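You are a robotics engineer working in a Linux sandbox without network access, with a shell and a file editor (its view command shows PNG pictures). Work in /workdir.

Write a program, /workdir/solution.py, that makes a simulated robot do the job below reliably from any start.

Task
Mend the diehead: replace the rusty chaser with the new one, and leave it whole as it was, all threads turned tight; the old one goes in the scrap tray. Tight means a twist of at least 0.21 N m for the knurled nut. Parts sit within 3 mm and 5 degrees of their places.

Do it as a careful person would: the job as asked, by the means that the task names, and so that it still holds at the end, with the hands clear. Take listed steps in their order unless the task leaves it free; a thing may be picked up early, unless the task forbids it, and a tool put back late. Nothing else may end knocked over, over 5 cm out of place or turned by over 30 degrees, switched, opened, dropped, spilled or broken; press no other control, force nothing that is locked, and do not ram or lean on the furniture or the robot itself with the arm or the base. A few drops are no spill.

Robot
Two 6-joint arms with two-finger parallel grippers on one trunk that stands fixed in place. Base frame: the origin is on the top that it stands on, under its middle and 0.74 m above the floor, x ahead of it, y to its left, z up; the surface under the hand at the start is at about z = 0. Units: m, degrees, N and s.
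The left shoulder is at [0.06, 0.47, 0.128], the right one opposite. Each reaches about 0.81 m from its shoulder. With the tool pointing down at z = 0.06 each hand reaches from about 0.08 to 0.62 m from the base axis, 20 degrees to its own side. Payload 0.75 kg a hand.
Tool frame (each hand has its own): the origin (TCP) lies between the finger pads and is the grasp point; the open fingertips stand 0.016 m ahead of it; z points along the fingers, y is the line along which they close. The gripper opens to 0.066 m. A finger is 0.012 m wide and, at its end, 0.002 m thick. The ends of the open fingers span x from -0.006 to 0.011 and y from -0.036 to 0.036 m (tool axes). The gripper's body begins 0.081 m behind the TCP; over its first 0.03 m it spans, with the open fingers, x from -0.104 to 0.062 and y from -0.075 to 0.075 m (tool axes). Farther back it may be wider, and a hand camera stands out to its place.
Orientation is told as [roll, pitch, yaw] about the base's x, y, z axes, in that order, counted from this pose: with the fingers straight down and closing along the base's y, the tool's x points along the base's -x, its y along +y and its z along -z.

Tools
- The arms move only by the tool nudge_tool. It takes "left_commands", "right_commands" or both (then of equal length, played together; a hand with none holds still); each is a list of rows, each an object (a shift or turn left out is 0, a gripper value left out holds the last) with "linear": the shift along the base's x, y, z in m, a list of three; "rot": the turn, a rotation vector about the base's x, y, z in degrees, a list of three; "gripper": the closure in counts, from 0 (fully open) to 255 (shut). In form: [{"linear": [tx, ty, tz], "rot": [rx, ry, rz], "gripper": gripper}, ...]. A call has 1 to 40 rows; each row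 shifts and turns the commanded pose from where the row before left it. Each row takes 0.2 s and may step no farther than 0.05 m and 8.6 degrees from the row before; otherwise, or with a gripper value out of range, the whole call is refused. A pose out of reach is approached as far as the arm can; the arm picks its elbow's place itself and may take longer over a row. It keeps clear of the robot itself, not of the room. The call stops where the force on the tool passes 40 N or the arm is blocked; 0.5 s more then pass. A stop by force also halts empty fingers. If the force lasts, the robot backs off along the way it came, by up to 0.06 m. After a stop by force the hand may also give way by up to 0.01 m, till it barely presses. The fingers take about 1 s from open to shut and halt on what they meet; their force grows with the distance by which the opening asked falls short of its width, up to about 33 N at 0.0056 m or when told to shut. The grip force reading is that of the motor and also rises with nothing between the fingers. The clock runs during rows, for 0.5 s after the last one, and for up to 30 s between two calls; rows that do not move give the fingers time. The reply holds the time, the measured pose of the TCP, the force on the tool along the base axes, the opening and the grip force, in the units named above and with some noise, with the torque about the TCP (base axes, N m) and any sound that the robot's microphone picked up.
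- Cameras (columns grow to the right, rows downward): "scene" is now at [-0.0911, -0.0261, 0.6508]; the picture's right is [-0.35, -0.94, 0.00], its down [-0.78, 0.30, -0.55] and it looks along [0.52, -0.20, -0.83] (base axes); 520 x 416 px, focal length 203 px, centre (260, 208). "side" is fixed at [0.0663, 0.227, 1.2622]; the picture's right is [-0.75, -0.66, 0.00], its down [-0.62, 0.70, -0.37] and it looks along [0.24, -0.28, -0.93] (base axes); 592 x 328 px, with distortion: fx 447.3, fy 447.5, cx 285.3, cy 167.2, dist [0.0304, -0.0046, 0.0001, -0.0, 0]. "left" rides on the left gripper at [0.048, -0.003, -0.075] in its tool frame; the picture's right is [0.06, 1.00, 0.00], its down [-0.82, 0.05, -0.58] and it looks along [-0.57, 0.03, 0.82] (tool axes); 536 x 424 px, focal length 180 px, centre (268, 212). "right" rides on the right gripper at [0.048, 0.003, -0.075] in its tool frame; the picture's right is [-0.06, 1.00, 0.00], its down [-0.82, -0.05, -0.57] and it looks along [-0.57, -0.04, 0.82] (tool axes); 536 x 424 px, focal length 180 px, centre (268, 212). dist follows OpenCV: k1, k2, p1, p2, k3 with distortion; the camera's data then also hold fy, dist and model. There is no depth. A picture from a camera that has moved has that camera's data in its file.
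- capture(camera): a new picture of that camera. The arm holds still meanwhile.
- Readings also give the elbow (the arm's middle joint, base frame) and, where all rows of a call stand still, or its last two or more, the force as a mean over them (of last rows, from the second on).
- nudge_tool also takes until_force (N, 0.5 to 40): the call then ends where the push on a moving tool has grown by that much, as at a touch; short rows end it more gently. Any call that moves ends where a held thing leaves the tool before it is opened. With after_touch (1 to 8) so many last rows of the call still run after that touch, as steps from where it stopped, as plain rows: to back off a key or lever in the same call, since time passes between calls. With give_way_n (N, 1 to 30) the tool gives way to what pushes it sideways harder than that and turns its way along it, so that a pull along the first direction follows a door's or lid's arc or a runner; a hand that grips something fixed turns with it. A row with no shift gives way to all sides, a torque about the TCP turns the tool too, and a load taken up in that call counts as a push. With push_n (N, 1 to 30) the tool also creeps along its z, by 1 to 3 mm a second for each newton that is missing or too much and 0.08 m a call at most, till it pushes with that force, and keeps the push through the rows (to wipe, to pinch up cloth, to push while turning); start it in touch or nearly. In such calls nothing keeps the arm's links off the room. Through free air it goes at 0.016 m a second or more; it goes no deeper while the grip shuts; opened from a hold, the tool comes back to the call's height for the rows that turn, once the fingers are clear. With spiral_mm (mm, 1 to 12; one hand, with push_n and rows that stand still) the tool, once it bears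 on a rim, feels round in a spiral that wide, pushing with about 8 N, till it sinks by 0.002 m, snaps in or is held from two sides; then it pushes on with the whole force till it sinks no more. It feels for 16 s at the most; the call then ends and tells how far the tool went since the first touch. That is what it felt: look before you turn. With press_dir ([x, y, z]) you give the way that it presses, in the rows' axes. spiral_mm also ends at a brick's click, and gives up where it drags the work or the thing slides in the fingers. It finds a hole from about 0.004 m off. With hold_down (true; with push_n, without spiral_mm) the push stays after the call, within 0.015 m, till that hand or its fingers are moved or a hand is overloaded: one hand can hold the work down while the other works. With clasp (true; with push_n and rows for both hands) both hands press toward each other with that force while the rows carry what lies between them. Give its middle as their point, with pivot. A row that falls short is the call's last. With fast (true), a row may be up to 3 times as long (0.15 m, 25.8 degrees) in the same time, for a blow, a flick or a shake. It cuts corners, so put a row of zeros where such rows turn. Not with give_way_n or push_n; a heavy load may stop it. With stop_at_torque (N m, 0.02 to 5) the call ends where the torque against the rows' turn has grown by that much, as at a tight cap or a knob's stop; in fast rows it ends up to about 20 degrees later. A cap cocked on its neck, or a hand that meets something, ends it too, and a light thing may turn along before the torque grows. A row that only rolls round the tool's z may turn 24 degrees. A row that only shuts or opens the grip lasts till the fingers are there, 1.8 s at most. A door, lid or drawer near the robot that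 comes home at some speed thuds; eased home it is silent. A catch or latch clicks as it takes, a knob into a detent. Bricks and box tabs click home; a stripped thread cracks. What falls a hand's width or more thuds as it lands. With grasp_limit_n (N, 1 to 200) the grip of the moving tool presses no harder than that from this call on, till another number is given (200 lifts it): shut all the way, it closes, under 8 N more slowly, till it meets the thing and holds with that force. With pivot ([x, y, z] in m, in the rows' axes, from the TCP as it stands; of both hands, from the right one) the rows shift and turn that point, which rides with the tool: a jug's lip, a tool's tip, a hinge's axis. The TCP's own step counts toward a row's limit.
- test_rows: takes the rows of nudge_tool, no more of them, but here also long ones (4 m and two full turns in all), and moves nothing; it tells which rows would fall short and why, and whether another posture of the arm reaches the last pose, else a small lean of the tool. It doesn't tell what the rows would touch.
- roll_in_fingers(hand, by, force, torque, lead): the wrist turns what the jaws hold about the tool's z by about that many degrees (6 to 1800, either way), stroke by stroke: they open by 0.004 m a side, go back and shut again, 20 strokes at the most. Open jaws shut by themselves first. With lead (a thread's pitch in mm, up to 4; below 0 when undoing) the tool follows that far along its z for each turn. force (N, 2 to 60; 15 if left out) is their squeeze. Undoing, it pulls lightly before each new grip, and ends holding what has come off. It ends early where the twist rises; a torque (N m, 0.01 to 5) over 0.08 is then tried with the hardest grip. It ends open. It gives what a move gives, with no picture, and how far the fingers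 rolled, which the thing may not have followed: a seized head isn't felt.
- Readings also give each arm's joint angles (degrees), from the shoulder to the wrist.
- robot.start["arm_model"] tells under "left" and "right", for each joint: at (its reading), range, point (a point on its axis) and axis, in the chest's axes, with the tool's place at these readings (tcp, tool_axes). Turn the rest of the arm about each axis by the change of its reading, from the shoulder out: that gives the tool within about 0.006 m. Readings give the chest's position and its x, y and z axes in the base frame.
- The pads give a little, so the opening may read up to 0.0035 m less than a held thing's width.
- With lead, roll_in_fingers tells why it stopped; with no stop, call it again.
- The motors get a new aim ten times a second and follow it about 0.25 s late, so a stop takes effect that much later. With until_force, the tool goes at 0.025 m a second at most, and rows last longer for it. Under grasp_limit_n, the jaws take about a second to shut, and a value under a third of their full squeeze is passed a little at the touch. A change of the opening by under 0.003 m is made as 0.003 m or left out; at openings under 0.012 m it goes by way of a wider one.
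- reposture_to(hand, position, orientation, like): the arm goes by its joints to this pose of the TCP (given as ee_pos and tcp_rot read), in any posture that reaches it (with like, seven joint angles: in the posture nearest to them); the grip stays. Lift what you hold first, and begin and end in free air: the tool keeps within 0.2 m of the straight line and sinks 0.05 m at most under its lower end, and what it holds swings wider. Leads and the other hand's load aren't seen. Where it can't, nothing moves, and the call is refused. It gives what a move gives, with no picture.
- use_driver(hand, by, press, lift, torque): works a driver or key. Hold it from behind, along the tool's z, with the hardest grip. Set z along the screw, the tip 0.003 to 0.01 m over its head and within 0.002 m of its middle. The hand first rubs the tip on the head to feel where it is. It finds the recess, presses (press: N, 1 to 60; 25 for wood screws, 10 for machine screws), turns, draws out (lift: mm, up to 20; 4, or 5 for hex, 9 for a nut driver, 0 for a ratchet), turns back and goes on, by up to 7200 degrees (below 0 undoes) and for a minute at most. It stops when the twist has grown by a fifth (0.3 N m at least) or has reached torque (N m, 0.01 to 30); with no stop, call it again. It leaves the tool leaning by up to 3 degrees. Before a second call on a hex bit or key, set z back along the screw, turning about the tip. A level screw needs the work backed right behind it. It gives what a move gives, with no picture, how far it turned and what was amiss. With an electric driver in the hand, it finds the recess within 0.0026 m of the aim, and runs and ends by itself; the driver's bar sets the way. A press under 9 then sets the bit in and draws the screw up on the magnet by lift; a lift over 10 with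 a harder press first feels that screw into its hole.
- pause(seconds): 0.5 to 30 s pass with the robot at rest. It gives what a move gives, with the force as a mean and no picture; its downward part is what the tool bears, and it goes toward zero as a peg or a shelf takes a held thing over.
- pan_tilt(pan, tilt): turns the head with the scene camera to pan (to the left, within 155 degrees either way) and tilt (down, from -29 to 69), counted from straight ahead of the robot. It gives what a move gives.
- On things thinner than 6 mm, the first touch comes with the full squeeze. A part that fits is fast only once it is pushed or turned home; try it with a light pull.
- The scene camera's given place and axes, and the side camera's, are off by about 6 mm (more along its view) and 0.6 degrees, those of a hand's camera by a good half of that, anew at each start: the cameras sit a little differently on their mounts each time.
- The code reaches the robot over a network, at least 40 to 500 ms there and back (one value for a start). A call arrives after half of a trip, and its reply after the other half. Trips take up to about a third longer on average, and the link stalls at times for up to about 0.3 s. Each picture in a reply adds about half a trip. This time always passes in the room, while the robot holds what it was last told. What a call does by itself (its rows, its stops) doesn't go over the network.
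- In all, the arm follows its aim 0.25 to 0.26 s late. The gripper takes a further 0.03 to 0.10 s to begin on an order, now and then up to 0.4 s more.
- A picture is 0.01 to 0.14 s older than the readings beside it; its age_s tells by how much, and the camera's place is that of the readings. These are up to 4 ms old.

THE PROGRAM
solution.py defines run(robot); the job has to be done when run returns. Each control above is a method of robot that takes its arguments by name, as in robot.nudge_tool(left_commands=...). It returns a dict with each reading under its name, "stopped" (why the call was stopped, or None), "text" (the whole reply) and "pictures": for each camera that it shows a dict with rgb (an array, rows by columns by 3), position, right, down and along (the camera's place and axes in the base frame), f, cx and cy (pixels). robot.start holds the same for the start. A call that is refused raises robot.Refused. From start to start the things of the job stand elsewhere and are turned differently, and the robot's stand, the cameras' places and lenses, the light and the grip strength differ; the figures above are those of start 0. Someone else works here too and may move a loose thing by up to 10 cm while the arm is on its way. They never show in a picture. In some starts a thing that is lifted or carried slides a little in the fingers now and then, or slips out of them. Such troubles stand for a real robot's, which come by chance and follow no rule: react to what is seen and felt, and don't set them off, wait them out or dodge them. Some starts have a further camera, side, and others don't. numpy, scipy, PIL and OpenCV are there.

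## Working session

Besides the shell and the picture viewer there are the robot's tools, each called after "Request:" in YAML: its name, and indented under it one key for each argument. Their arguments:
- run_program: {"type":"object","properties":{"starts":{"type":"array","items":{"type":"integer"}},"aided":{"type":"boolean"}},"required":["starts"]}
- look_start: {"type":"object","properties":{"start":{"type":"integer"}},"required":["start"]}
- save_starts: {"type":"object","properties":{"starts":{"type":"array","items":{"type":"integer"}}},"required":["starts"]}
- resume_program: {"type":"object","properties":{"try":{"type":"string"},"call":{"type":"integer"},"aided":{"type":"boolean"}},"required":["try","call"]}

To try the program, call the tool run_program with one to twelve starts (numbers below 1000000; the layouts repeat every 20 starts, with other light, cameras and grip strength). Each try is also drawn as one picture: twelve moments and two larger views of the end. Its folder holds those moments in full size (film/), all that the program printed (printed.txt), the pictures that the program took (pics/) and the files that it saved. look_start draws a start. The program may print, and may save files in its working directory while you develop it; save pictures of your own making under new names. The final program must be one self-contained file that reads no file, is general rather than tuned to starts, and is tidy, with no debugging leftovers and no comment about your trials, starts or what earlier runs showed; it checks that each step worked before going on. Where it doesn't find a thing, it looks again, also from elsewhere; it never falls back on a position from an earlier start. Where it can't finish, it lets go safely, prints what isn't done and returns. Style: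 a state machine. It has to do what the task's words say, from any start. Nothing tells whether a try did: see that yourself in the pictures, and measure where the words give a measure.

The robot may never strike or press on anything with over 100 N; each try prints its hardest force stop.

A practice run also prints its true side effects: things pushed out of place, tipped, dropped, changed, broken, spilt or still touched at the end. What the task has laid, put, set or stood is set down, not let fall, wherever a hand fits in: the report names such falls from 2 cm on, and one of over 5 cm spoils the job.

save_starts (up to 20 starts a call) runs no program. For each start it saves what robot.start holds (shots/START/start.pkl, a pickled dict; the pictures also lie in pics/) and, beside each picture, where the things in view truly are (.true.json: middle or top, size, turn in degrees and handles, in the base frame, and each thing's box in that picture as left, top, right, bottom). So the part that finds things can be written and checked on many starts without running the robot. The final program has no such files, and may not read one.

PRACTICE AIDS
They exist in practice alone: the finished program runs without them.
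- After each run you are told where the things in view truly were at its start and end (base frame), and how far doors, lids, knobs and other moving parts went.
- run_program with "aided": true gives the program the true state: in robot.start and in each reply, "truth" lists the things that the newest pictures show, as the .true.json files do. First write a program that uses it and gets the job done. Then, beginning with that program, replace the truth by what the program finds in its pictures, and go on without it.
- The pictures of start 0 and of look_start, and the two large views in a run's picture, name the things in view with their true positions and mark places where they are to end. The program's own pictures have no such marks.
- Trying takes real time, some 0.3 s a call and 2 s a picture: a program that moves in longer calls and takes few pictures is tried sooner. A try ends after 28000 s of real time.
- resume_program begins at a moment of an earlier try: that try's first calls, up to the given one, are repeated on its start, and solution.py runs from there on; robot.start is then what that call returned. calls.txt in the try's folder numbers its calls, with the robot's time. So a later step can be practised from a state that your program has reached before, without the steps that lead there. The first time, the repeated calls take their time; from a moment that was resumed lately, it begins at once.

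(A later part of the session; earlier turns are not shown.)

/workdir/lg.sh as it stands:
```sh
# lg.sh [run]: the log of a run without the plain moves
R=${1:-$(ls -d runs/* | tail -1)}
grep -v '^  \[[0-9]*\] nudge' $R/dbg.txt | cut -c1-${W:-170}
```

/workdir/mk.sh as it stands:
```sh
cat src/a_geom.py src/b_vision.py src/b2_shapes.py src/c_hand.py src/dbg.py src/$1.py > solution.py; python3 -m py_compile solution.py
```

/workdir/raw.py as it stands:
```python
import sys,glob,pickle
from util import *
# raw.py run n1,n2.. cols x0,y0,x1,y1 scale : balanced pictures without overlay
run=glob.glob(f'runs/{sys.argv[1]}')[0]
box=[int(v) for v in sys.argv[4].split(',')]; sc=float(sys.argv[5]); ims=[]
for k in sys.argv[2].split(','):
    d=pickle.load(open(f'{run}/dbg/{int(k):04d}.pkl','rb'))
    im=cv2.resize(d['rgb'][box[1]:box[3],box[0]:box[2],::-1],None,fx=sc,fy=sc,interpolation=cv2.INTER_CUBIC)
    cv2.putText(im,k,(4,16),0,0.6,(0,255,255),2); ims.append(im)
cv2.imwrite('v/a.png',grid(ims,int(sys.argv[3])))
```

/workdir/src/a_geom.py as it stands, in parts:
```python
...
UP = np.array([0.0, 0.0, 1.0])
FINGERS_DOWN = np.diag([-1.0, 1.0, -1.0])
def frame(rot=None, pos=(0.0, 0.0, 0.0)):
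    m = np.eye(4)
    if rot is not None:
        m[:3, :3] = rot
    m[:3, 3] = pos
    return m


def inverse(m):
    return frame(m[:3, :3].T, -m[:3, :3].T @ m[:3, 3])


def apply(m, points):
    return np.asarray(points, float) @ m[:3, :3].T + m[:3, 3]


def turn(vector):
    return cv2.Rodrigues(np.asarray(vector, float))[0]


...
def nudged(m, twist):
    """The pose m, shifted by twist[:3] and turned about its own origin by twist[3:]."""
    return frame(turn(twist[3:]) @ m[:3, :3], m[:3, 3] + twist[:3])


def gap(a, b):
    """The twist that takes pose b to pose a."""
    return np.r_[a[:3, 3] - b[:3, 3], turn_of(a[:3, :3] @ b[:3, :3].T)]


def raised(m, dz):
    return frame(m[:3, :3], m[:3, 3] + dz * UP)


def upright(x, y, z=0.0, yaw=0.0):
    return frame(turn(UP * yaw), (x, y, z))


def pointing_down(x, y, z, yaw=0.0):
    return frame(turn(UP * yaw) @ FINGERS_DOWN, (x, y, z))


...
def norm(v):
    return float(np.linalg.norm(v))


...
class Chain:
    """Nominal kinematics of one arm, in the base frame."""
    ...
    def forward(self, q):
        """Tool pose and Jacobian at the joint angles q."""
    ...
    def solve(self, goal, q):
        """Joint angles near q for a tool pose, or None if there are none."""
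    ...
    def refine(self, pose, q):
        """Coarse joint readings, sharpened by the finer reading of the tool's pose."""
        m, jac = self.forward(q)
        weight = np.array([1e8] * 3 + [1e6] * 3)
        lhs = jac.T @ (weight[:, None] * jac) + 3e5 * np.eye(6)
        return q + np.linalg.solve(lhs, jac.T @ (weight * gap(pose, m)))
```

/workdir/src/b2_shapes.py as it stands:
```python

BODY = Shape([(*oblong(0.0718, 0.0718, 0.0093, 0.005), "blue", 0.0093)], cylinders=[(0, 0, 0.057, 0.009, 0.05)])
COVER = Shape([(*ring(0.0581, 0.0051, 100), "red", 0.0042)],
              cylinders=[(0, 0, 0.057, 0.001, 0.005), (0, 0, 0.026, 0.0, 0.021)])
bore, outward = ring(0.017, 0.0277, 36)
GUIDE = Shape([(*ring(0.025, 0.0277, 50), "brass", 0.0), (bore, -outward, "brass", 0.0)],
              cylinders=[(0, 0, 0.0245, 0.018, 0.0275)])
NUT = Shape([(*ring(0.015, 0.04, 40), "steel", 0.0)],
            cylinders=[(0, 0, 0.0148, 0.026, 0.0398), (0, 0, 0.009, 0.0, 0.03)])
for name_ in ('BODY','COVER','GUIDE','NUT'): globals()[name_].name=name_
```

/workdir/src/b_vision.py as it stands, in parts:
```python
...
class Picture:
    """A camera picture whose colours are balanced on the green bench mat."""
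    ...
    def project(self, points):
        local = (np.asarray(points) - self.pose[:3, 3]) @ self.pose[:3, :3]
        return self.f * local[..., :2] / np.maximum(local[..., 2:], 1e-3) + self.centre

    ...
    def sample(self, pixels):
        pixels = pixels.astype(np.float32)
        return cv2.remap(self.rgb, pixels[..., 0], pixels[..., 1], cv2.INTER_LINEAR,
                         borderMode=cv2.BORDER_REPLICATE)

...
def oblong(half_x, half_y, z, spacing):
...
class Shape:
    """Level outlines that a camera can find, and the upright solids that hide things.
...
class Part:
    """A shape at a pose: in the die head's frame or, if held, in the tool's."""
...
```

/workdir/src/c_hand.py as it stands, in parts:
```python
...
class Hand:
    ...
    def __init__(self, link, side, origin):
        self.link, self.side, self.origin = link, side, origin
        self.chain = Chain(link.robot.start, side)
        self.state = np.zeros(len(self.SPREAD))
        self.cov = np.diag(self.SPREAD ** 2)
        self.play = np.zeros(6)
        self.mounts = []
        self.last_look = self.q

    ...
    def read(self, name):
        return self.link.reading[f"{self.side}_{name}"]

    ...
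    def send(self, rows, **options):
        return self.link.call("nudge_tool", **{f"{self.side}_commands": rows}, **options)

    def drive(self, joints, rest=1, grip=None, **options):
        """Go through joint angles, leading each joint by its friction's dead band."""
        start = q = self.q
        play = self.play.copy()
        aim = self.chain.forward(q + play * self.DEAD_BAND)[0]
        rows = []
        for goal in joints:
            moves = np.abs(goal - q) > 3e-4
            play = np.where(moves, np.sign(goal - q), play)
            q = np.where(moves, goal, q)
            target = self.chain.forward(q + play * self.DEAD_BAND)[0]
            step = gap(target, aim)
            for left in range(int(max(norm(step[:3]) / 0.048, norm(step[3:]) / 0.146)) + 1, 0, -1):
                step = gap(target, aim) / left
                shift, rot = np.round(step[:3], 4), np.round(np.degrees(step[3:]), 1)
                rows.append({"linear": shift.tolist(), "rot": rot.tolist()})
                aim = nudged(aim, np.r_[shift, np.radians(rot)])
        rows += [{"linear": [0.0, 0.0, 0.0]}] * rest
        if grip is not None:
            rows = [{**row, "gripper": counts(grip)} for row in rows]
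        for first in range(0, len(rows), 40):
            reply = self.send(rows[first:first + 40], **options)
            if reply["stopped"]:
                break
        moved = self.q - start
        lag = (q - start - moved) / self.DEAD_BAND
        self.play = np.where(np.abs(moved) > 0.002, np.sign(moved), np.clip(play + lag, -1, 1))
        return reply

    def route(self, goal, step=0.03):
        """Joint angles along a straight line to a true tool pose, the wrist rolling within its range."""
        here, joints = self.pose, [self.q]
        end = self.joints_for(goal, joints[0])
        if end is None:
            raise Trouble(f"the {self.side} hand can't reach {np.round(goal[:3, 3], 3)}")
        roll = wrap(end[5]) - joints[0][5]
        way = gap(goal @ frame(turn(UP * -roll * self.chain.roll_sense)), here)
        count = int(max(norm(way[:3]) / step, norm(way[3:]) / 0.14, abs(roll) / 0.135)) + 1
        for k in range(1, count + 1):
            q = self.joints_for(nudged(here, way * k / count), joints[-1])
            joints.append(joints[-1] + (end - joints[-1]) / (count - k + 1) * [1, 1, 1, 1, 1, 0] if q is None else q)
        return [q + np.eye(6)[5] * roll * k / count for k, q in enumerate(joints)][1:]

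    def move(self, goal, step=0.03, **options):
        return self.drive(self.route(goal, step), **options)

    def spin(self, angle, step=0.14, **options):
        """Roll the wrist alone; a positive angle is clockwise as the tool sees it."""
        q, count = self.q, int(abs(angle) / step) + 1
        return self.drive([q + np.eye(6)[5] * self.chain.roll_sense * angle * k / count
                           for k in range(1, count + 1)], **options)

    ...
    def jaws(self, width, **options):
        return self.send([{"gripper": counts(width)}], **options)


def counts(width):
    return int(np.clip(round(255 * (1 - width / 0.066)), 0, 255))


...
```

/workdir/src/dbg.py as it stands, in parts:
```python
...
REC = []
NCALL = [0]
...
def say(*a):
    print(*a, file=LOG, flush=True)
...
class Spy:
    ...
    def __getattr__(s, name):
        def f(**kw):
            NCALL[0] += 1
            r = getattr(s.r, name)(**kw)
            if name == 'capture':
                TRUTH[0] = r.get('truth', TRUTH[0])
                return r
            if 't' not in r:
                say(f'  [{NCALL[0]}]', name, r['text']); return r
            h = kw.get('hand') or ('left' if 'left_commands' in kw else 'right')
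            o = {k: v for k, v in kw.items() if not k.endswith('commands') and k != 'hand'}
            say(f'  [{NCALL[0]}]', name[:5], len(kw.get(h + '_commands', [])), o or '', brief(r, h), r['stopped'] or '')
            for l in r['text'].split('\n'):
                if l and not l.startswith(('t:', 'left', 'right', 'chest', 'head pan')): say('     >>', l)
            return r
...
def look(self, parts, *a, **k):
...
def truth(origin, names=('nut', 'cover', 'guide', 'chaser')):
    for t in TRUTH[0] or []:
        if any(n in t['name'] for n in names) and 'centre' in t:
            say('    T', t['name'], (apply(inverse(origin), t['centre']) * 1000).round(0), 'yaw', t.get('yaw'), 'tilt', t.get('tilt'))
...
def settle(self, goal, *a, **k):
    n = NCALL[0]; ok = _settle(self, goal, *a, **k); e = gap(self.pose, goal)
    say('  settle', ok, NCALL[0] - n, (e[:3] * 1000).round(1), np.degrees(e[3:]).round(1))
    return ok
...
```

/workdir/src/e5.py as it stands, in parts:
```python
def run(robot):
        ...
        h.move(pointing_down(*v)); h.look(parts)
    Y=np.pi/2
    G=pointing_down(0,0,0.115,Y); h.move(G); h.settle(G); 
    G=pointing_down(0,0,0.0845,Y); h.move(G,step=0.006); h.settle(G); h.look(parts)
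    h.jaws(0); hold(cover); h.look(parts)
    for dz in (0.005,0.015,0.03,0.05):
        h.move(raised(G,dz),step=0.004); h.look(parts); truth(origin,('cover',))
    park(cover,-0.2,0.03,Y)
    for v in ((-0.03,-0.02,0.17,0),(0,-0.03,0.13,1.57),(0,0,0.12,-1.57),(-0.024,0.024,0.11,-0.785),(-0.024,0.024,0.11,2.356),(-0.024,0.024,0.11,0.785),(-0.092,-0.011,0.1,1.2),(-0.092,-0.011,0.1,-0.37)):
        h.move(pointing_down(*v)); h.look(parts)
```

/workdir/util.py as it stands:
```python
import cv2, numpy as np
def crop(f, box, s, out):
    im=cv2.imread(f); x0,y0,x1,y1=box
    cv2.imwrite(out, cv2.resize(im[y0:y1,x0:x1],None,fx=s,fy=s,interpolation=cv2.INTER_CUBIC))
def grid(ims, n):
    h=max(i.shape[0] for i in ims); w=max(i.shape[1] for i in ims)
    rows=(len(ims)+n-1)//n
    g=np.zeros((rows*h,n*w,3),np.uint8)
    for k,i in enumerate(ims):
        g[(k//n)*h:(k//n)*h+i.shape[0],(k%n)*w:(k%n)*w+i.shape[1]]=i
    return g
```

View /workdir/v/a.png

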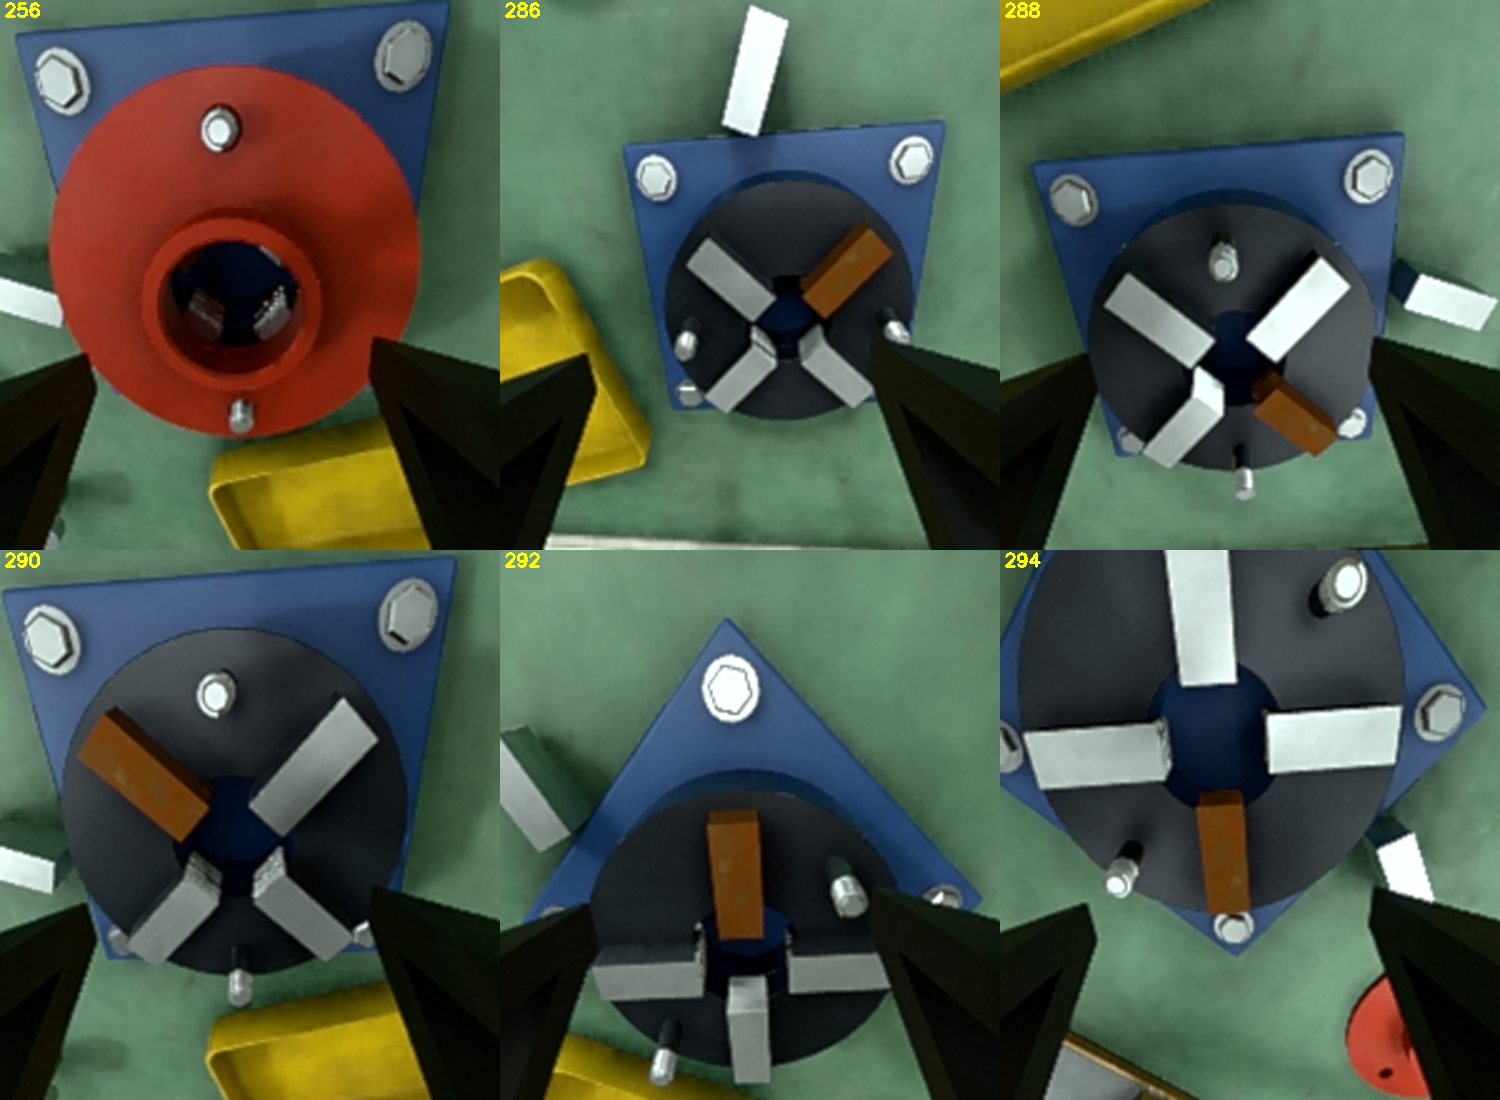

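```bash
cd /workdir && python3 raw.py 012* 298,300,296 3 190,70,350,250 3.2; python3 - <<'EOF'
import json,glob
for k in range(20):
    T={}
    for f in glob.glob(f'shots/{k}/pics/*.true.json'):
        for t in json.load(open(f))['things']:
            if 'centre' in t: T[t['name']]=t
    c=T['die head cover']['centre']; n=T.get('new chaser'); s=T.get('scrap tray')
    print(k,c[:2],n and ([round(n['centre'][i]-c[i],3) for i in (0,1)],n['yaw']),s and ([round(s['centre'][i]-c[i],3) for i in (0,1)],s['yaw']))
EOF
```

```text
0 [0.357, -0.067] ([-0.092, -0.011], -21.0) ([0.048, -0.152], 15.0)
1 [0.357, -0.017] ([0.057, 0.127], -137.0) ([-0.088, -0.171], -77.0)
2 [0.357, -0.017] ([-0.145, 0.096], 116.0) ([0.036, -0.174], -98.0)
3 [0.307, 0.083] ([-0.137, -0.014], 163.0) ([0.064, -0.182], -98.0)
4 [0.357, 0.033] ([0.113, 0.077], -10.0) ([-0.131, -0.159], -65.0)
5 [0.307, 0.033] ([-0.105, 0.072], -168.0) ([0.011, -0.181], -92.0)
6 [0.307, 0.033] ([0.037, -0.133], -173.0) ([-0.093, -0.153], -107.0)
7 [0.357, 0.033] ([-0.104, 0.11], -32.0) ([-0.128, -0.172], -81.0)
8 [0.307, 0.033] ([0.028, 0.082], -10.0) ([0.058, -0.159], 15.0)
9 [0.307, 0.033] ([0.059, 0.139], -129.0) ([-0.007, -0.158], -88.0)
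10 [0.307, 0.033] ([0.117, 0.107], 45.0) ([0.022, -0.179], -96.0)
11 [0.307, 0.033] ([-0.118, 0.096], 34.0) ([0.054, -0.179], -89.0)
12 [0.357, -0.017] ([-0.138, 0.017], -55.0) ([0.05, -0.163], -82.0)
13 [0.307, 0.033] ([0.076, 0.145], -167.0) ([0.047, -0.189], -90.0)
14 [0.357, -0.017] ([-0.02, 0.131], -21.0) ([-0.039, -0.179], -98.0)
15 [0.357, -0.067] ([-0.09, 0.017], 50.0) ([0.036, -0.183], -81.0)
16 [0.307, -0.017] ([-0.112, 0.064], -88.0) ([-0.119, -0.16], -68.0)
17 [0.357, -0.017] ([0.124, 0.012], -18.0) ([0.082, -0.178], -81.0)
18 [0.307, 0.083] ([-0.003, 0.125], 115.0) ([-0.005, -0.158], -91.0)
19 [0.357, 0.133] ([-0.046, 0.093], -124.0) None
```

View /workdir/v/a.png

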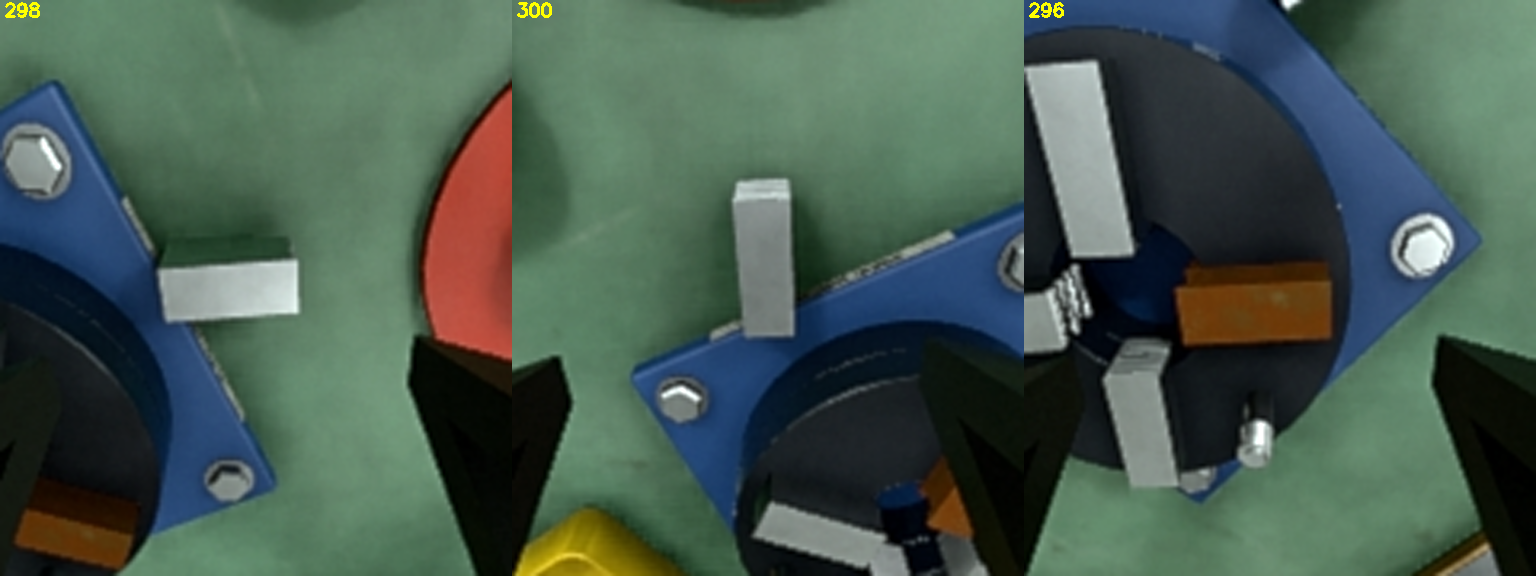

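```bash
cd /workdir && python3 - <<'EOF'
s=open('src/dbg.py').read()
s=s.replace('''            h = kw.get('hand')''','''            if name == 'nudge_tool': REC.append((NCALL[0], kw, {k: v for k, v in r.items() if k not in ('pictures', 'truth', 'text')}))
            h = kw.get('hand')''')
s=s.replace('''l.startswith(('t:', 'left', 'right', 'chest', 'head pan'))''','''l.startswith(('t:', 'left_', 'right_', 'chest', 'head pan', 'left joints allow', 'right joints allow'))''')
s+='''
class Keep(pickle.Pickler):
    def persistent_id(s, o):
        if isinstance(o, Spy): return 'robot'
        if isinstance(o, (type, Shape)) or callable(o):
            for k, v in globals().items():
                if v is o and getattr(o, '__module__', None) == __name__: return k
class Load(pickle.Unpickler):
    def persistent_load(s, k): return s.robot if k == 'robot' else globals()[k]
def checkpoint(obj, label=''):
    os.makedirs('ck', exist_ok=True)
    with open(f'ck/{NCALL[0]:04d}.pkl', 'wb') as f: Keep(f).dump((NCALL[0], obj))
    say(f'CK {NCALL[0]} {label}')
def restore(robot):
    if 'arm_model' in robot.start: return None
    with open(open('/workdir/resume.txt').read().strip(), 'rb') as f:
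        u = Load(f); u.robot = robot; NCALL[0], obj = u.load()
    return obj
'''
open('src/dbg.py','w').write(s)
s=open('src/e5.py').read()
s=s[:s.index("    for v in ((-0.03,-0.02,0.17,0)")]
s+='''    checkpoint((link,H,parts,guide,cover,nl,nr))
    G=pointing_down(-0.024,0.024,0.1,-0.785); h.move(G); h.look(parts); h.settle(G)
    G=pointing_down(-0.024,0.024,0.065,-0.785); h.move(G,step=0.006,grip=0.035); h.settle(G); h.look(parts)
    h.jaws(0); h.look(parts)
    for dz in (0.005,0.012,0.02,0.04):
        h.move(raised(G,dz),step=0.004); h.look(parts); truth(origin,('rusty',))
    h.move(pointing_down(0.048,-0.152,0.11,-0.785)); h.look(parts)
    h.move(pointing_down(0.048,-0.152,0.037,-0.785),step=0.01); h.look(parts);  truth(origin,('rusty',))
    h.jaws(0.035); h.move(pointing_down(0.048,-0.152,0.12,-0.785)); h.look(parts); truth(origin,('rusty',))
    for v in ((-0.024,0.024,0.1,-0.785),(-0.024,0.024,0.085,-0.785),(-0.005,0.005,0.1,-0.785),(-0.024,0.024,0.1,0.785),(-0.024,0.024,0.1,2.356),(-0.024,0.024,0.1,-2.356),(0,0.04,0.11,1.57),(0,-0.02,0.11,1.57),(0,-0.04,0.11,0),(-0.04,-0.04,0.11,0)):
        h.move(pointing_down(*v)); h.look(parts)
    checkpoint((link,H,parts,guide,cover,nl,nr))
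    pickle.dump((robot.start,REC),open('rec.pkl','wb'))
'''
open('src/e5.py','w').write(s)
EOF
sh mk.sh e5; python3 - <<'EOF'
import pickle
for k in range(0,20,3):
    s=pickle.load(open(f'/workdir/shots/{k}/start.pkl','rb')); print(k,s['left_ee_pos'],s['left_tcp_rot'],s['right_ee_pos'],s['right_tcp_rot'])
EOF
```

```text
0 [0.3403, 0.0905, 0.241] [0.8, 0.6, -0.3] [0.3014, -0.182, 0.2423] [-0.5, 0.7, 0.3]
3 [0.282, 0.2146, 0.3149] [0.4, 0.4, -0.1] [0.3504, -0.0469, 0.2402] [-0.9, 0.6, 0.2]
6 [0.3363, 0.1052, 0.2412] [0.7, 0.5, -0.2] [0.3239, -0.1392, 0.2415] [-0.7, 0.6, 0.3]
9 [0.3044, 0.1794, 0.2838] [0.6, 0.5, -0.2] [0.3396, -0.0943, 0.2412] [-0.8, 0.6, 0.2]
12 [0.3258, 0.1333, 0.2417] [0.6, 0.6, -0.4] [0.3015, -0.1834, 0.284] [-0.7, 0.5, 0.2]
15 [0.2875, 0.0188, 0.2409] [0.9, 0.4, -0.3] [0.2786, -0.2174, 0.3017] [-0.7, 0.6, -0.1]
18 [0.4278, 0.3766, 0.2419] [0.3, 0.9, 0.0] [0.2861, -0.0341, 0.2404] [-0.9, 0.6, 0.3]
```

Request:
run_program:
  starts: [0]
  aided: true

```text
start 0: the program ran to its end; ended at 616 s after 319 calls; force stops 0; side effects: none; picture: runs/013_start0/film.png
truly, at the start (base frame, m): chaser middle [0.381, -0.091, 0.045], turned -45.0 degrees; chaser middle [0.381, -0.043, 0.045], turned 45.0 degrees; new chaser middle [0.265, -0.078, 0.015], turned -21.0 degrees; die head cover middle [0.357, -0.067, 0.07], turned -90.0 degrees; pipe guide middle [0.357, -0.067, 0.077], turned -90.0 degrees; knurled nut middle [0.357, -0.022, 0.086], turned -90.0 degrees; knurled nut middle [0.357, -0.112, 0.086], turned -90.0 degrees; scrap tray top [0.405, -0.219, 0.004], turned 15.0 degrees; stop rod middle [0.424, 0.15, 0.059], turned -90.0 degrees; taper shank middle [0.337, 0.19, 0.047], turned -90.0 degrees; planet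 pin middle [0.25, 0.135, 0.036], turned -90.0 degrees; planet pin middle [0.25, 0.182, 0.036], turned -90.0 degrees; sun gear spindle middle [0.424, 0.23, 0.058], turned -90.0 degrees; scrap tray middle [0.405, -0.219, 0.015], turned 15.0 degrees; planet pin middle [0.25, 0.229, 0.036], turned -90.0 degrees; blue banded die middle [0.27, -0.36, 0.011], turned -90.0 degrees
truly, at the end (base frame, m): chaser middle [0.381, -0.091, 0.045], turned -45.0 degrees; chaser middle [0.381, -0.043, 0.045], turned 45.0 degrees; new chaser middle [0.265, -0.078, 0.015], turned -21.0 degrees; chaser middle [0.333, -0.091, 0.045], turned -135.0 degrees; die head cover middle [0.156, -0.035, 0.011], turned -89.0 degrees; pipe guide middle [0.186, -0.149, 0.014], turned -90.0 degrees; knurled nut middle [0.158, -0.213, 0.02], turned 56.0 degrees; knurled nut middle [0.228, -0.217, 0.02], turned 52.0 degrees; rusty chaser middle [0.404, -0.219, 0.019], turned 135.0 degrees; scrap tray top [0.405, -0.219, 0.004], turned 15.0 degrees; scrap tray middle [0.405, -0.219, 0.015], turned 15.0 degrees; planet pin middle [0.25, 0.229, 0.036], turned -90.0 degrees; rod buffer middle [0.25, 0.282, 0.023], turned -90.0 degrees; thrust collar middle [0.25, 0.338, 0.016], turned -90.0 degrees; planet pin middle [0.25, 0.182, 0.036], turned -90.0 degrees; flanged bush middle [0.25, 0.396, 0.021], turned -90.0 degrees
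```

```bash
cd /workdir && sh lg.sh | tail -32
```

```text
    T knurled nut [-199. -146.   20.] yaw 56.0 tilt 0
    T knurled nut [-129. -150.   20.] yaw 52.0 tilt 0
CK 270 
  [272] look r at [-23.7  21.5  98.1] [ -2.4  -1.3 -44.8] d [ 0.6 -0.2  0.5] [-0.09 -0.11  0.02] BODY:59/59
  settle True 3 [-0.1 -0.5 -0.3] [ 0.  -0.2  0.1]
  settle True 5 [ 0.1 -0.1  0.4] [-0.   0.1 -0.3]
  [282] look r at [-23.9  24.   65.4] [ -0.1   0.1 -45.2] d [ 0.   0.1 -0. ] [0.02 0.   0.04] BODY:56/56
  [284] look r at [-23.6  24.5  61.8] [ -0.2   0.1 -44. ] d [-0.1 -0.1  0. ] [0.01 0.01 0.01] BODY:54/54
  [286] look r at [-23.6  24.3  62. ] [ -0.3  -0.  -44.3] d [ 0.1 -0.1 -0. ] [ 0.   -0.01  0.01] BODY:54/54
    T rusty chaser [-24.  24.  45.] yaw 135.0 tilt 1
  [288] look r at [-23.7  24.5  67.7] [ -0.7   0.4 -45.3] d [0. 0. 0.] [0.   0.   0.01] BODY:57/58
    T rusty chaser [-24.  24.  51.] yaw 134.0 tilt 1
  [290] look r at [-24.3  22.1  80.5] [ -1.1  -0.  -45.2] d [-0.1  0.  -0. ] [ 0.01  0.01 -0.01] BODY:59/61
    T rusty chaser [-24.  21.  63.] yaw 134.0 tilt 1
  [292] look r at [-24.8  26.1 105.1] [  0.5  -0.1 -45.1] d [ 0.  -0.1 -0. ] [-0.02 -0.01 -0.01] BODY:65/67
    T rusty chaser [-24.  26.  88.] yaw 135.0 tilt 0
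  [294] look r at [  48.  -153.1  114.3] [  0.8   0.6 -45.3] d [ 0.2 -0.1  0. ] [-0.03 -0.02 -0.14] BODY:31/31
  [296] look r at [  46.6 -151.9   40.2] [  0.1  -0.2 -44.6] d [ 0.3 -0.1  0.1] [ 0.02  0.   -0.01] BODY:20/20
    T rusty chaser [  46. -152.   23.] yaw 135.0 tilt 0
  [299] look r at [  48.5 -150.3  119.3] [ -0.    0.1 -45.3] d [-0.3 -0.  -0.1] [-0.05  0.02  0.02] BODY:28/31
    T rusty chaser [  47. -152.   19.] yaw 135.0 tilt 0
  [301] look r at [-24.2  22.3  97.6] [ -0.1  -0.6 -44.6] d [-0.   0.3 -0. ] [ 0.06 -0.02  0.08] BODY:61/62
  [303] look r at [-23.7  24.2  87.5] [ -0.2   0.1 -45.1] d [-0.1  0.1 -0. ] [0.02 0.01 0.02] BODY:59/60
  [305] look r at [-3.4  3.4 96.7] [ -0.3  -0.1 -45.2] d [-0.1 -0.1  0. ] [ 0.02 -0.01 -0.  ] BODY:68/72
  [307] look r at [-25.7  27.  101.4] [ 0.7  2.7 45.1] d [0.3 0.1 0.1] [-0.03 -0.04 -0.01] BODY:64/73
  [309] look r at [-23.7  23.3  97.9] [  2.1   1.6 135. ] d [-0.2 -0.2 -0.2] [-0.02  0.03 -0.02] BODY:63/63
  [311] look r at [-24.8  22.3  98.8] [  -3.1   -0.  -135.1] d [ 0.3  0.  -0. ] [ 0.03 -0.03  0.03] BODY:64/65
  [313] look r at [  0.6  40.1 108.8] [-2.   2.3 90. ] d [-0.4  0.1  0.2] [-0.04  0.05 -0.04] BODY:49/52
  [315] look r at [ -1.6 -19.3 110.7] [ 0.5  0.2 89.8] d [ 0.  -0.3 -0. ] [-0.03 -0.   -0.07] BODY:58/61
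  [317] look r at [  0.6 -38.6 111.1] [-2.1 -0.8  0.4] d [-0.   0.3  0. ] [ 0.06 -0.02  0.1 ] BODY:70/74
  [319] look r at [-42.2 -40.2 110.1] [-0.   0.3  0.1] d [-0.8 -0.  -0.2] [-0.01  0.12  0.03] BODY:65/72
CK 319 
```

```bash
cd /workdir && python3 raw.py 013* 301,305,307,309,311,290 3 185,60,355,240 3
```

```text
(no output)
```

View /workdir/v/a.png

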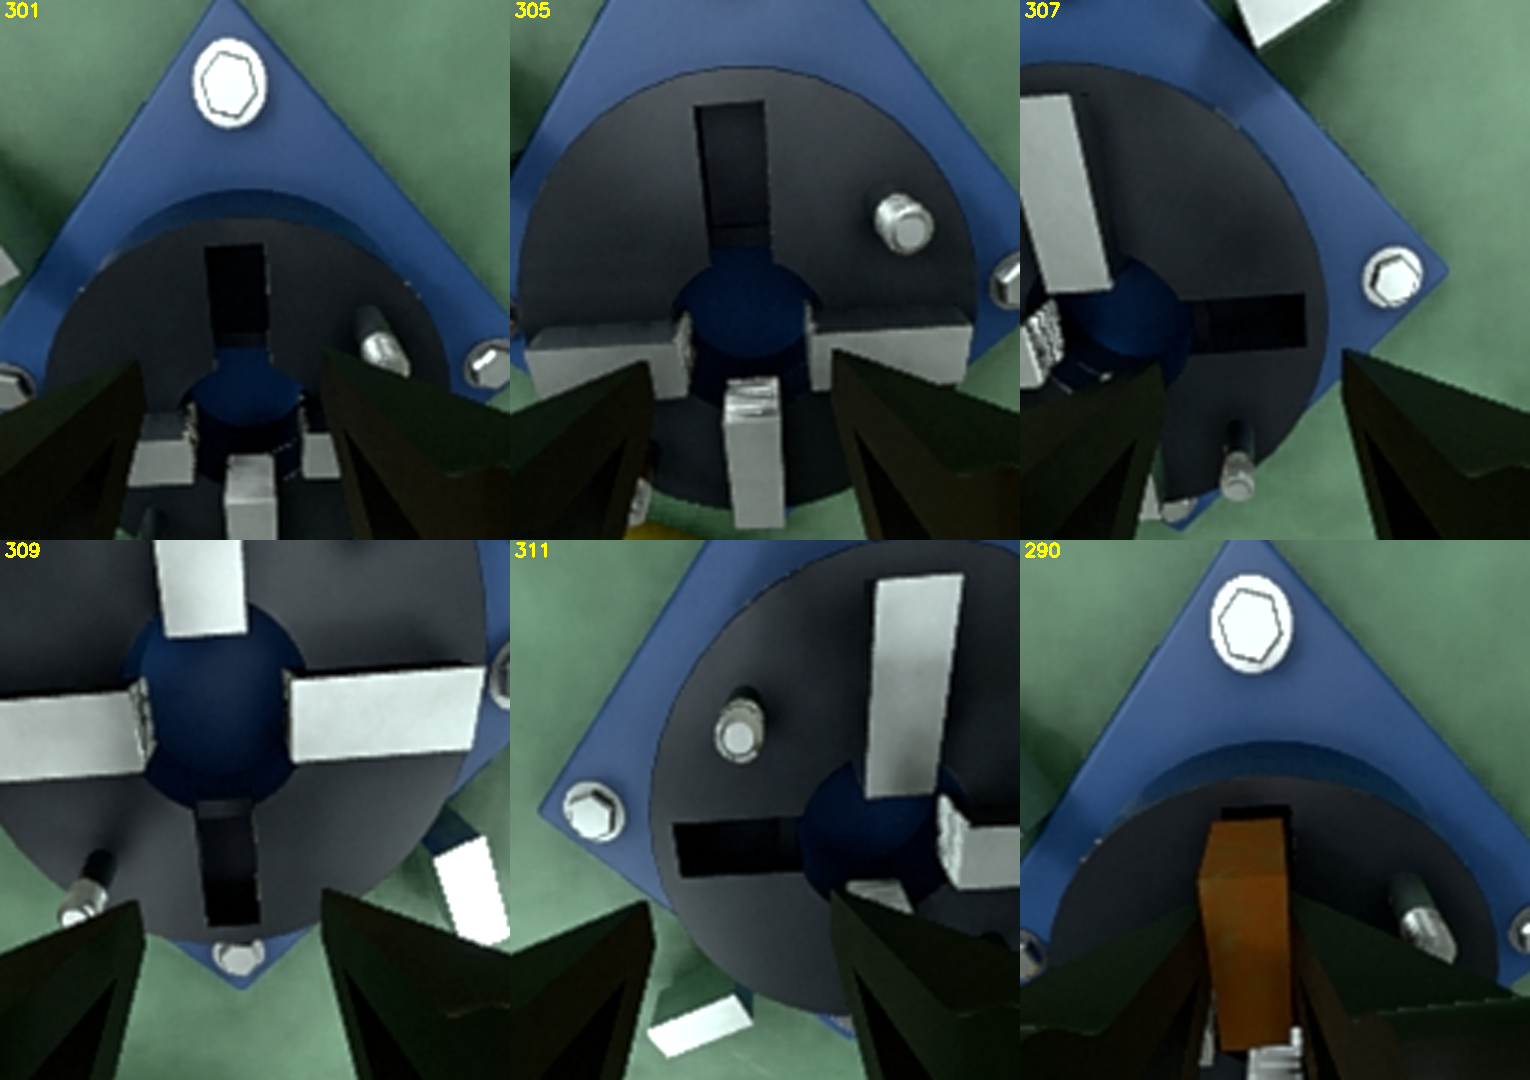

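```bash
cd /workdir && cat > tri.py <<'EOF'
import pickle,numpy as np,cv2
from util import grid
exec(open('src/a_geom.py').read()); exec(open('src/b_vision.py').read())
np.set_printoptions(precision=2,suppress=True,linewidth=200)
def load(run,k):
    import glob
    d=pickle.load(open(glob.glob(f'runs/{run}*')[0]+f'/dbg/{k:04d}.pkl','rb'))
    p=Picture.__new__(Picture); p.rgb=d['rgb'].astype(np.float32); p.f=d['f']; p.centre=d['centre']; p.pose=d['pose']; p.read_pose=d['read_pose']; p.d=d
    return p
def tri(obs):
    A=np.zeros((3,3));b=np.zeros(3)
    for p,u in obs:
        r=p.pose[:3,:3]@np.r_[(np.array(u)-p.centre)/p.f,1]; r/=norm(r); M=np.eye(3)-np.outer(r,r); A+=M; b+=M@p.pose[:3,3]
    x=np.linalg.solve(A,b); return x,[round(norm(p.project(x)-u),1) for p,u in obs]
def rect(p,pose,hx,hy,res=1e-4,gain=1):
    X,Y=np.meshgrid(np.arange(-hx,hx,res),np.arange(-hy,hy,res))
    pts=apply(pose,np.stack([X,Y,0*X],-1))
    return np.clip(p.sample(p.project(pts))[:,:,::-1]*gain,0,255).astype(np.uint8)
if __name__=='__main__':
    P={k:load('013',k) for k in (301,305,307,309,311)}
    U=lambda x,y:(185+(x+.5)/3-.5,60+(y+.5)/3-.5)
    R=turn(UP*np.radians(-135))
    for o in ({301:(205,246),305:(184,106),307:(285,294),309:(260,383),311:(169,338)},{301:(263,243),305:(254,101),307:(286,346),309:(207,386),311:(163,283)},{305:(399,230),307:(218,487),309:(76,374),311:(228,198)}):
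        x,r=tri([(P[k],U(*u)) for k,u in o.items()]); print(x*1000,R@x*1000,r)
EOF
python3 tri.py
cat > an4.py <<'EOF'
from tri import *
start,REC=pickle.load(open('runs/013_start0/rec.pkl','rb'))
ch=Chain(start,'right')
cmd=frame(FINGERS_DOWN,np.array(start['right_ee_pos'])+[0,0,0.008])
rows=[]
for n,kw,r in REC:
    if 'right_commands' not in kw: continue
    for row in kw['right_commands']:
        cmd=nudged(cmd,np.r_[row.get('linear',[0,0,0]),np.radians(row.get('rot',[0,0,0]))])
    pose=frame(Rotation.from_euler('xyz',r['right_tcp_rot'],degrees=True).as_matrix()@FINGERS_DOWN,r['right_ee_pos'])
    q=ch.refine(pose,np.radians(r['right_joint angles'])[Chain.JOINTS]); c=ch.solve(cmd,q)
    m,J=ch.forward(q); tau=J.T@np.r_[r['right_contact_force'],r['right_moment']]
    lever=-(J[2]+np.cross(J[3:].T,-0.1*m[:3,2])[:,2])
    if c is not None and r['right_width']>0.045 and r['right_gripper_force']<3: rows.append((n,np.degrees(c-q),tau,lever,q,gap(cmd,pose)))
D=np.array([r[1] for r in rows]);T=np.array([r[2] for r in rows]);L=np.array([r[3] for r in rows]);Q=np.array([r[4] for r in rows])
for r in rows[::8]: print(r[0],r[1],r[2],r[3],r[5][:3]*1000,np.degrees(r[5][3:]))
for j in range(6):
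    A=np.c_[T[:,j],L[:,j],np.ones(len(D)),np.cos(Q[:,5]),np.sin(Q[:,5])]; x=np.linalg.lstsq(A,D[:,j],rcond=None)[0]
    print(j,x,'res',(D[:,j]-A@x).std().round(2),'std',D[:,j].std().round(2),'mean',D[:,j].mean().round(2),'tau',np.percentile(T[:,j],[5,50,95]))
EOF
python3 an4.py
```

```text
[-41.75  31.66  46.33] [51.91  7.13 46.33] [0.3, 0.2, 0.3, 0.3, 0.1]
[-31.62  41.56  45.84] [51.74 -7.03 45.84] [0.7, 0.1, 0.4, 0.3, 0.6]
[-0.05 44.93 74.36] [ 31.81 -31.73  74.36] [0.2, 0.3, 0.7, 0.7]
2 [ 0.38 -0.01 -1.84 -0.29  1.02  0.86] [ 0.3   0.36  1.39  0.12  0.96 -0.02] [-0.    0.47  0.3   0.   -0.    0.  ] [-0.2  3.3  9.7] [ 0.5 -0.7 -0.5]
21 [ 0.07 -1.48 -1.04 -0.59  0.45  0.62] [ 0.12  0.79  0.67  0.08 -0.05  0.02] [-0.    0.35  0.29 -0.01  0.   -0.  ] [ 2.4  1.9 14.3] [ 1.7  -1.28 -0.37]
32 [-0.3  -0.81 -0.12  0.25 -0.01 -0.  ] [ 0.04 -0.61 -0.75  0.07 -0.22  0.05] [-0.    0.47  0.29 -0.    0.    0.  ] [ 1.8 -0.3  7.2] [ 0.89 -0.45 -0.36]
44 [-0.32 -1.81 -0.38  0.46  0.28  0.35] [-0.32  0.36 -1.11 -0.16 -0.96 -0.05] [-0.    0.46  0.29 -0.    0.    0.  ] [ 1.5  0.2 16.7] [ 1.76 -0.9  -0.75]
58 [ 0.17 -1.74 -0.57 -0.13  0.41  0.4 ] [-0.51 -0.19 -1.33 -0.16 -0.84 -0.02] [-0.    0.46  0.29 -0.    0.    0.  ] [ 0.2  1.7 17. ] [ 1.33 -1.27 -0.18]
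69 [-0.11 -0.4  -0.71  0.19  0.24  0.12] [ 0.35 -0.11  0.16  0.17  0.25 -0.01] [-0.    0.46  0.29 -0.01  0.    0.  ] [2.  1.9 7. ] [ 0.77 -0.42 -0.27]
80 [ 0.07 -0.45 -0.91  0.09  0.57  0.17] [-0.27  0.17  0.62 -0.16  0.32 -0.01] [-0.    0.46  0.29 -0.    0.    0.  ] [0.9 2.4 8.3] [ 0.65 -0.46 -0.11]
93 [-0.15 -1.51 -0.42  0.32  0.39  0.3 ] [-0.24 -0.29 -1.18 -0.12 -0.72 -0.01] [-0.    0.47  0.29 -0.   -0.    0.  ] [ 0.8  0.7 14.5] [ 1.37 -0.75 -0.5 ]
119 [ 0.04 -1.06 -1.44 -0.4   1.03  0.47] [-0.02  0.64  0.57  0.04 -0.13  0.01] [-0.    0.3   0.29 -0.01  0.   -0.  ] [ 2.5  1.8 12.9] [ 0.99 -1.12 -0.27]
128 [-0.3  -2.27 -0.23  0.61  0.02  0.11] [-0.04 -0.59 -1.82  0.03 -1.37  0.03] [-0.    0.53  0.3  -0.01  0.    0.  ] [ 1.3  0.7 22.7] [ 2.42 -0.91 -0.43]
141 [-0.05 -1.94 -0.93  0.21  0.67  0.44] [ 0.04 -0.44 -1.93  0.03 -1.68 -0.  ] [-0.    0.54  0.29 -0.01 -0.01  0.  ] [ 0.9  1.7 23.1] [ 1.9  -1.06 -0.44]
153 [-0.21 -2.09 -0.55  0.47  0.17 -0.15] [ 0.15 -0.33 -1.59  0.03 -1.29  0.03] [-0.    0.53  0.3  -0.    0.    0.  ] [ 1.1  1.  22.7] [ 2.31 -1.02 -0.06]
163 [-0.14 -1.95 -0.54  0.28  0.32  0.21] [ 0.29 -0.19 -1.29  0.15 -1.2   0.02] [-0.    0.54  0.3  -0.   -0.   -0.  ] [ 0.9  0.7 21.2] [ 1.95 -0.96 -0.34]
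174 [ 0.09 -1.21 -0.24  0.19 -0.13  0.21] [-0.04 -0.71 -1.07 -0.02 -0.61 -0.02] [-0.    0.54  0.3  -0.   -0.   -0.  ] [-0.3  2.2 12.6] [ 1.4  -0.71 -0.13]
186 [-0.2  -2.01 -0.76  0.45  0.5   0.31] [ 0.21 -0.3  -1.63  0.1  -1.36 -0.02] [-0.    0.53  0.3  -0.01  0.    0.  ] [ 0.8  0.6 23. ] [ 2.12 -0.9  -0.51]
197 [-0.14 -0.49 -1.12  0.35  0.67  0.11] [0.17 0.45 0.85 0.01 0.57 0.01] [-0.    0.54  0.3  -0.01  0.    0.  ] [ 1.1  1.5 10.6] [ 0.98 -0.24 -0.23]
227 [ 0.41 -0.17 -0.27 -0.53  0.5   0.88] [ 0.1  -0.45 -0.39  0.08  0.08  0.01] [-0.    0.27  0.23 -0.    0.   -0.  ] [-0.5  0.5  1.8] [-0.23 -0.28 -0.1 ]
239 [-0.1  -2.02 -0.43  0.17  0.18  0.38] [-0.08 -0.53 -1.73 -0.02 -1.13 -0.01] [-0.    0.5   0.3  -0.01  0.   -0.  ] [ 1.   0.8 20. ] [ 1.89 -1.2  -0.5 ]
247 [-0.09 -0.6  -0.79 -0.1   0.58  0.47] [ 0.01 -0.12  0.21 -0.03  0.15 -0.02] [-0.    0.5   0.29 -0.01  0.   -0.  ] [2.1 1.  9.3] [ 0.56 -0.54 -0.51]
0 [-0.06 -0.   -0.02  0.1   0.02] res 0.14 std 0.15 mean -0.06 tau [-0.39  0.01  0.47]
1 [ 0.21 -2.26 -0.06 -0.19  0.03] res 0.7 std 0.72 mean -1.07 tau [-0.71 -0.06  0.77]
2 [-0.25 -9.32  1.96 -0.13 -0.36] res 0.29 std 0.45 mean -0.76 tau [-1.76 -0.39  1.45]
3 [ -0.11 -11.81  -0.02  -0.28  -0.09] res 0.16 std 0.23 mean 0.13 tau [-0.15  0.01  0.19]
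4 [  0.16 -11.51   0.39   0.06   0.41] res 0.27 std 0.36 mean 0.43 tau [-1.4  -0.15  1.02]
5 [   -0.33 47748.08     0.32     0.23     0.11] res 0.19 std 0.22 mean 0.27 tau [-0.04 -0.    0.04]
```

```bash
cd /workdir && python3 - <<'EOF'
s=open('src/c_hand.py').read()
a=s.index("    def drive(self"); b=s.index("    def route(self")
new='''    def command(self, aim):
        """The commanded pose under which the arm's weight lets the joints sag to the angles aim."""
        reach = norm(self.chain.forward(aim)[0][:2, 3] - self.chain.points[0, :2])
        roll = aim[5] * self.chain.roll_sense
        sag = [0, -2.3 * reach, -0.75, 0.1 - 0.25 * np.cos(roll), 0.43 + 0.35 * np.sin(roll), 0]
        return self.chain.forward(aim + np.radians(sag))[0]

    def drive(self, joints, rest=1, grip=None, touching=False, lead=True, **options):
        """Go through joint angles, leading each joint by its friction's dead band.

        In free air the friction's state is taken anew from where the joints came to rest;
        in touch with something the command stays ahead of them, and presses.
        """
        start = q = self.q
        lag = (self.aim - q) * lead
        commanded, rows = self.command(self.aim), []
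        for goal in joints:
            moves = np.abs(goal - q) > 3e-4
            lag = np.where(moves, np.sign(goal - q) * self.DEAD_BAND * lead, lag)
            q = np.where(moves, goal, q)
            target = self.command(q + lag)
            step = gap(target, commanded)
            for left in range(int(max(norm(step[:3]) / 0.048, norm(step[3:]) / 0.146)) + 1, 0, -1):
                step = gap(target, commanded) / left
                shift, rot = np.round(step[:3], 4), np.round(np.degrees(step[3:]), 1)
                rows.append({"linear": shift.tolist(), "rot": rot.tolist()})
                commanded = nudged(commanded, np.r_[shift, np.radians(rot)])
        rows += [{"linear": [0.0, 0.0, 0.0]}] * rest
        if grip is not None:
            rows = [{**row, "gripper": counts(grip)} for row in rows]
        for first in range(0, len(rows), 40):
            reply = self.send(rows[first:first + 40], **options)
            if reply["stopped"]:
                break
        now = self.q
        self.aim = q + lag
        if reply["stopped"] or not touching:
            slid = (np.abs(now - start) > 0.002) & (np.abs(q - start) > 3e-4)
            self.aim = now + np.clip(np.where(slid, lag, self.aim - now), -self.DEAD_BAND, self.DEAD_BAND)
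        return reply

'''
s=s[:a]+new+s[b:]
s=s.replace("        self.play = np.zeros(6)\n","        self.aim = self.q\n")
s=s.replace('''        return self.send([{"gripper": counts(width)}], **options)''','''        """Take the strain off the joints, so that they stay put, and work the fingers."""
        self.drive([self.q], rest=0, touching=True, lead=False)
        return self.send([{"gripper": counts(width)}], **options)''')
s=s.replace('''                           for k in range(1, count + 1)], **options)''','''                           for k in range(1, count + 1)], touching=True, **options)''')
open('src/c_hand.py','w').write(s)
s=open('src/b2_shapes.py').read()
s=s.replace("for name_ in ('BODY',","""CHASER = Shape([(*oblong(0.018, 0.007, 0.03, 0.001), "steel", 0.0)], boxes=[((-0.0178, -0.0068, 0), (0.0178, 0.0068, 0.0298))])
for name_ in ('CHASER','BODY',""")
open('src/b2_shapes.py','w').write(s)
EOF
echo /workdir/runs/013_start0/ck/0319.pkl > resume.txt
cat > src/e6.py <<'EOF'
def run(robot):
    spy=Spy(robot)
    link,H,parts,guide,cover,nl,nr=restore(spy)
    h=H['right']; h.aim=h.q; origin=h.origin
    def hold(p):
        p.pose=inverse(h.pose)@p.pose; p.held=True; p.spread=np.array([.001,.001,.001,.02,.02,0.01])
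    new=Part(CHASER,upright(-0.092,-0.011,0,np.radians(-21)),np.array([.002,.002,1e-6,1e-6,1e-6,0.05])); parts.append(new)
    Y=np.radians(-21)
    G=pointing_down(-0.092,-0.011,0.09,Y); h.move(G,grip=0.035); h.look(parts)
    G=new.pose@pointing_down(0.003,0,0.07); h.move(G); h.settle(G); h.look(parts)
    G=new.pose@pointing_down(0.003,0,0.0345); h.move(G,step=0.008); h.settle(G); h.look(parts)
    h.jaws(0); hold(new); h.look(parts); truth(origin,('new',))
    h.move(raised(G,0.08)); h.look(parts);  truth(origin,('new',))
    rng=np.random.default_rng(0)
    for k,off in enumerate((0,0.0005,-0.0005,0.001,-0.001,0.002,-0.002)):
        S=upright(0,0,0,np.radians(135))@upright(0.033,off,0.03)
        G=raised(S,0.036)@inverse(new.pose); h.move(G); h.look(parts)
        G=raised(S,0.020)@inverse(new.pose); h.move(G,step=0.005); h.settle(G,ahead=0.034,tolerance=0.0004,lean=0.008); h.look(parts); truth(origin,('new',))
        r=h.move(raised(G,-0.008),step=0.002,touching=True); h.look(parts)
        r=h.send([{"linear":[0,0,0]}]*3,push_n=8,spiral_mm=3); h.aim=h.q; h.look(parts); truth(origin,('new',))
        h.move(raised(h.pose,0.035),step=0.005)
EOF
sh mk.sh e6
```

```text
(no output)
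```

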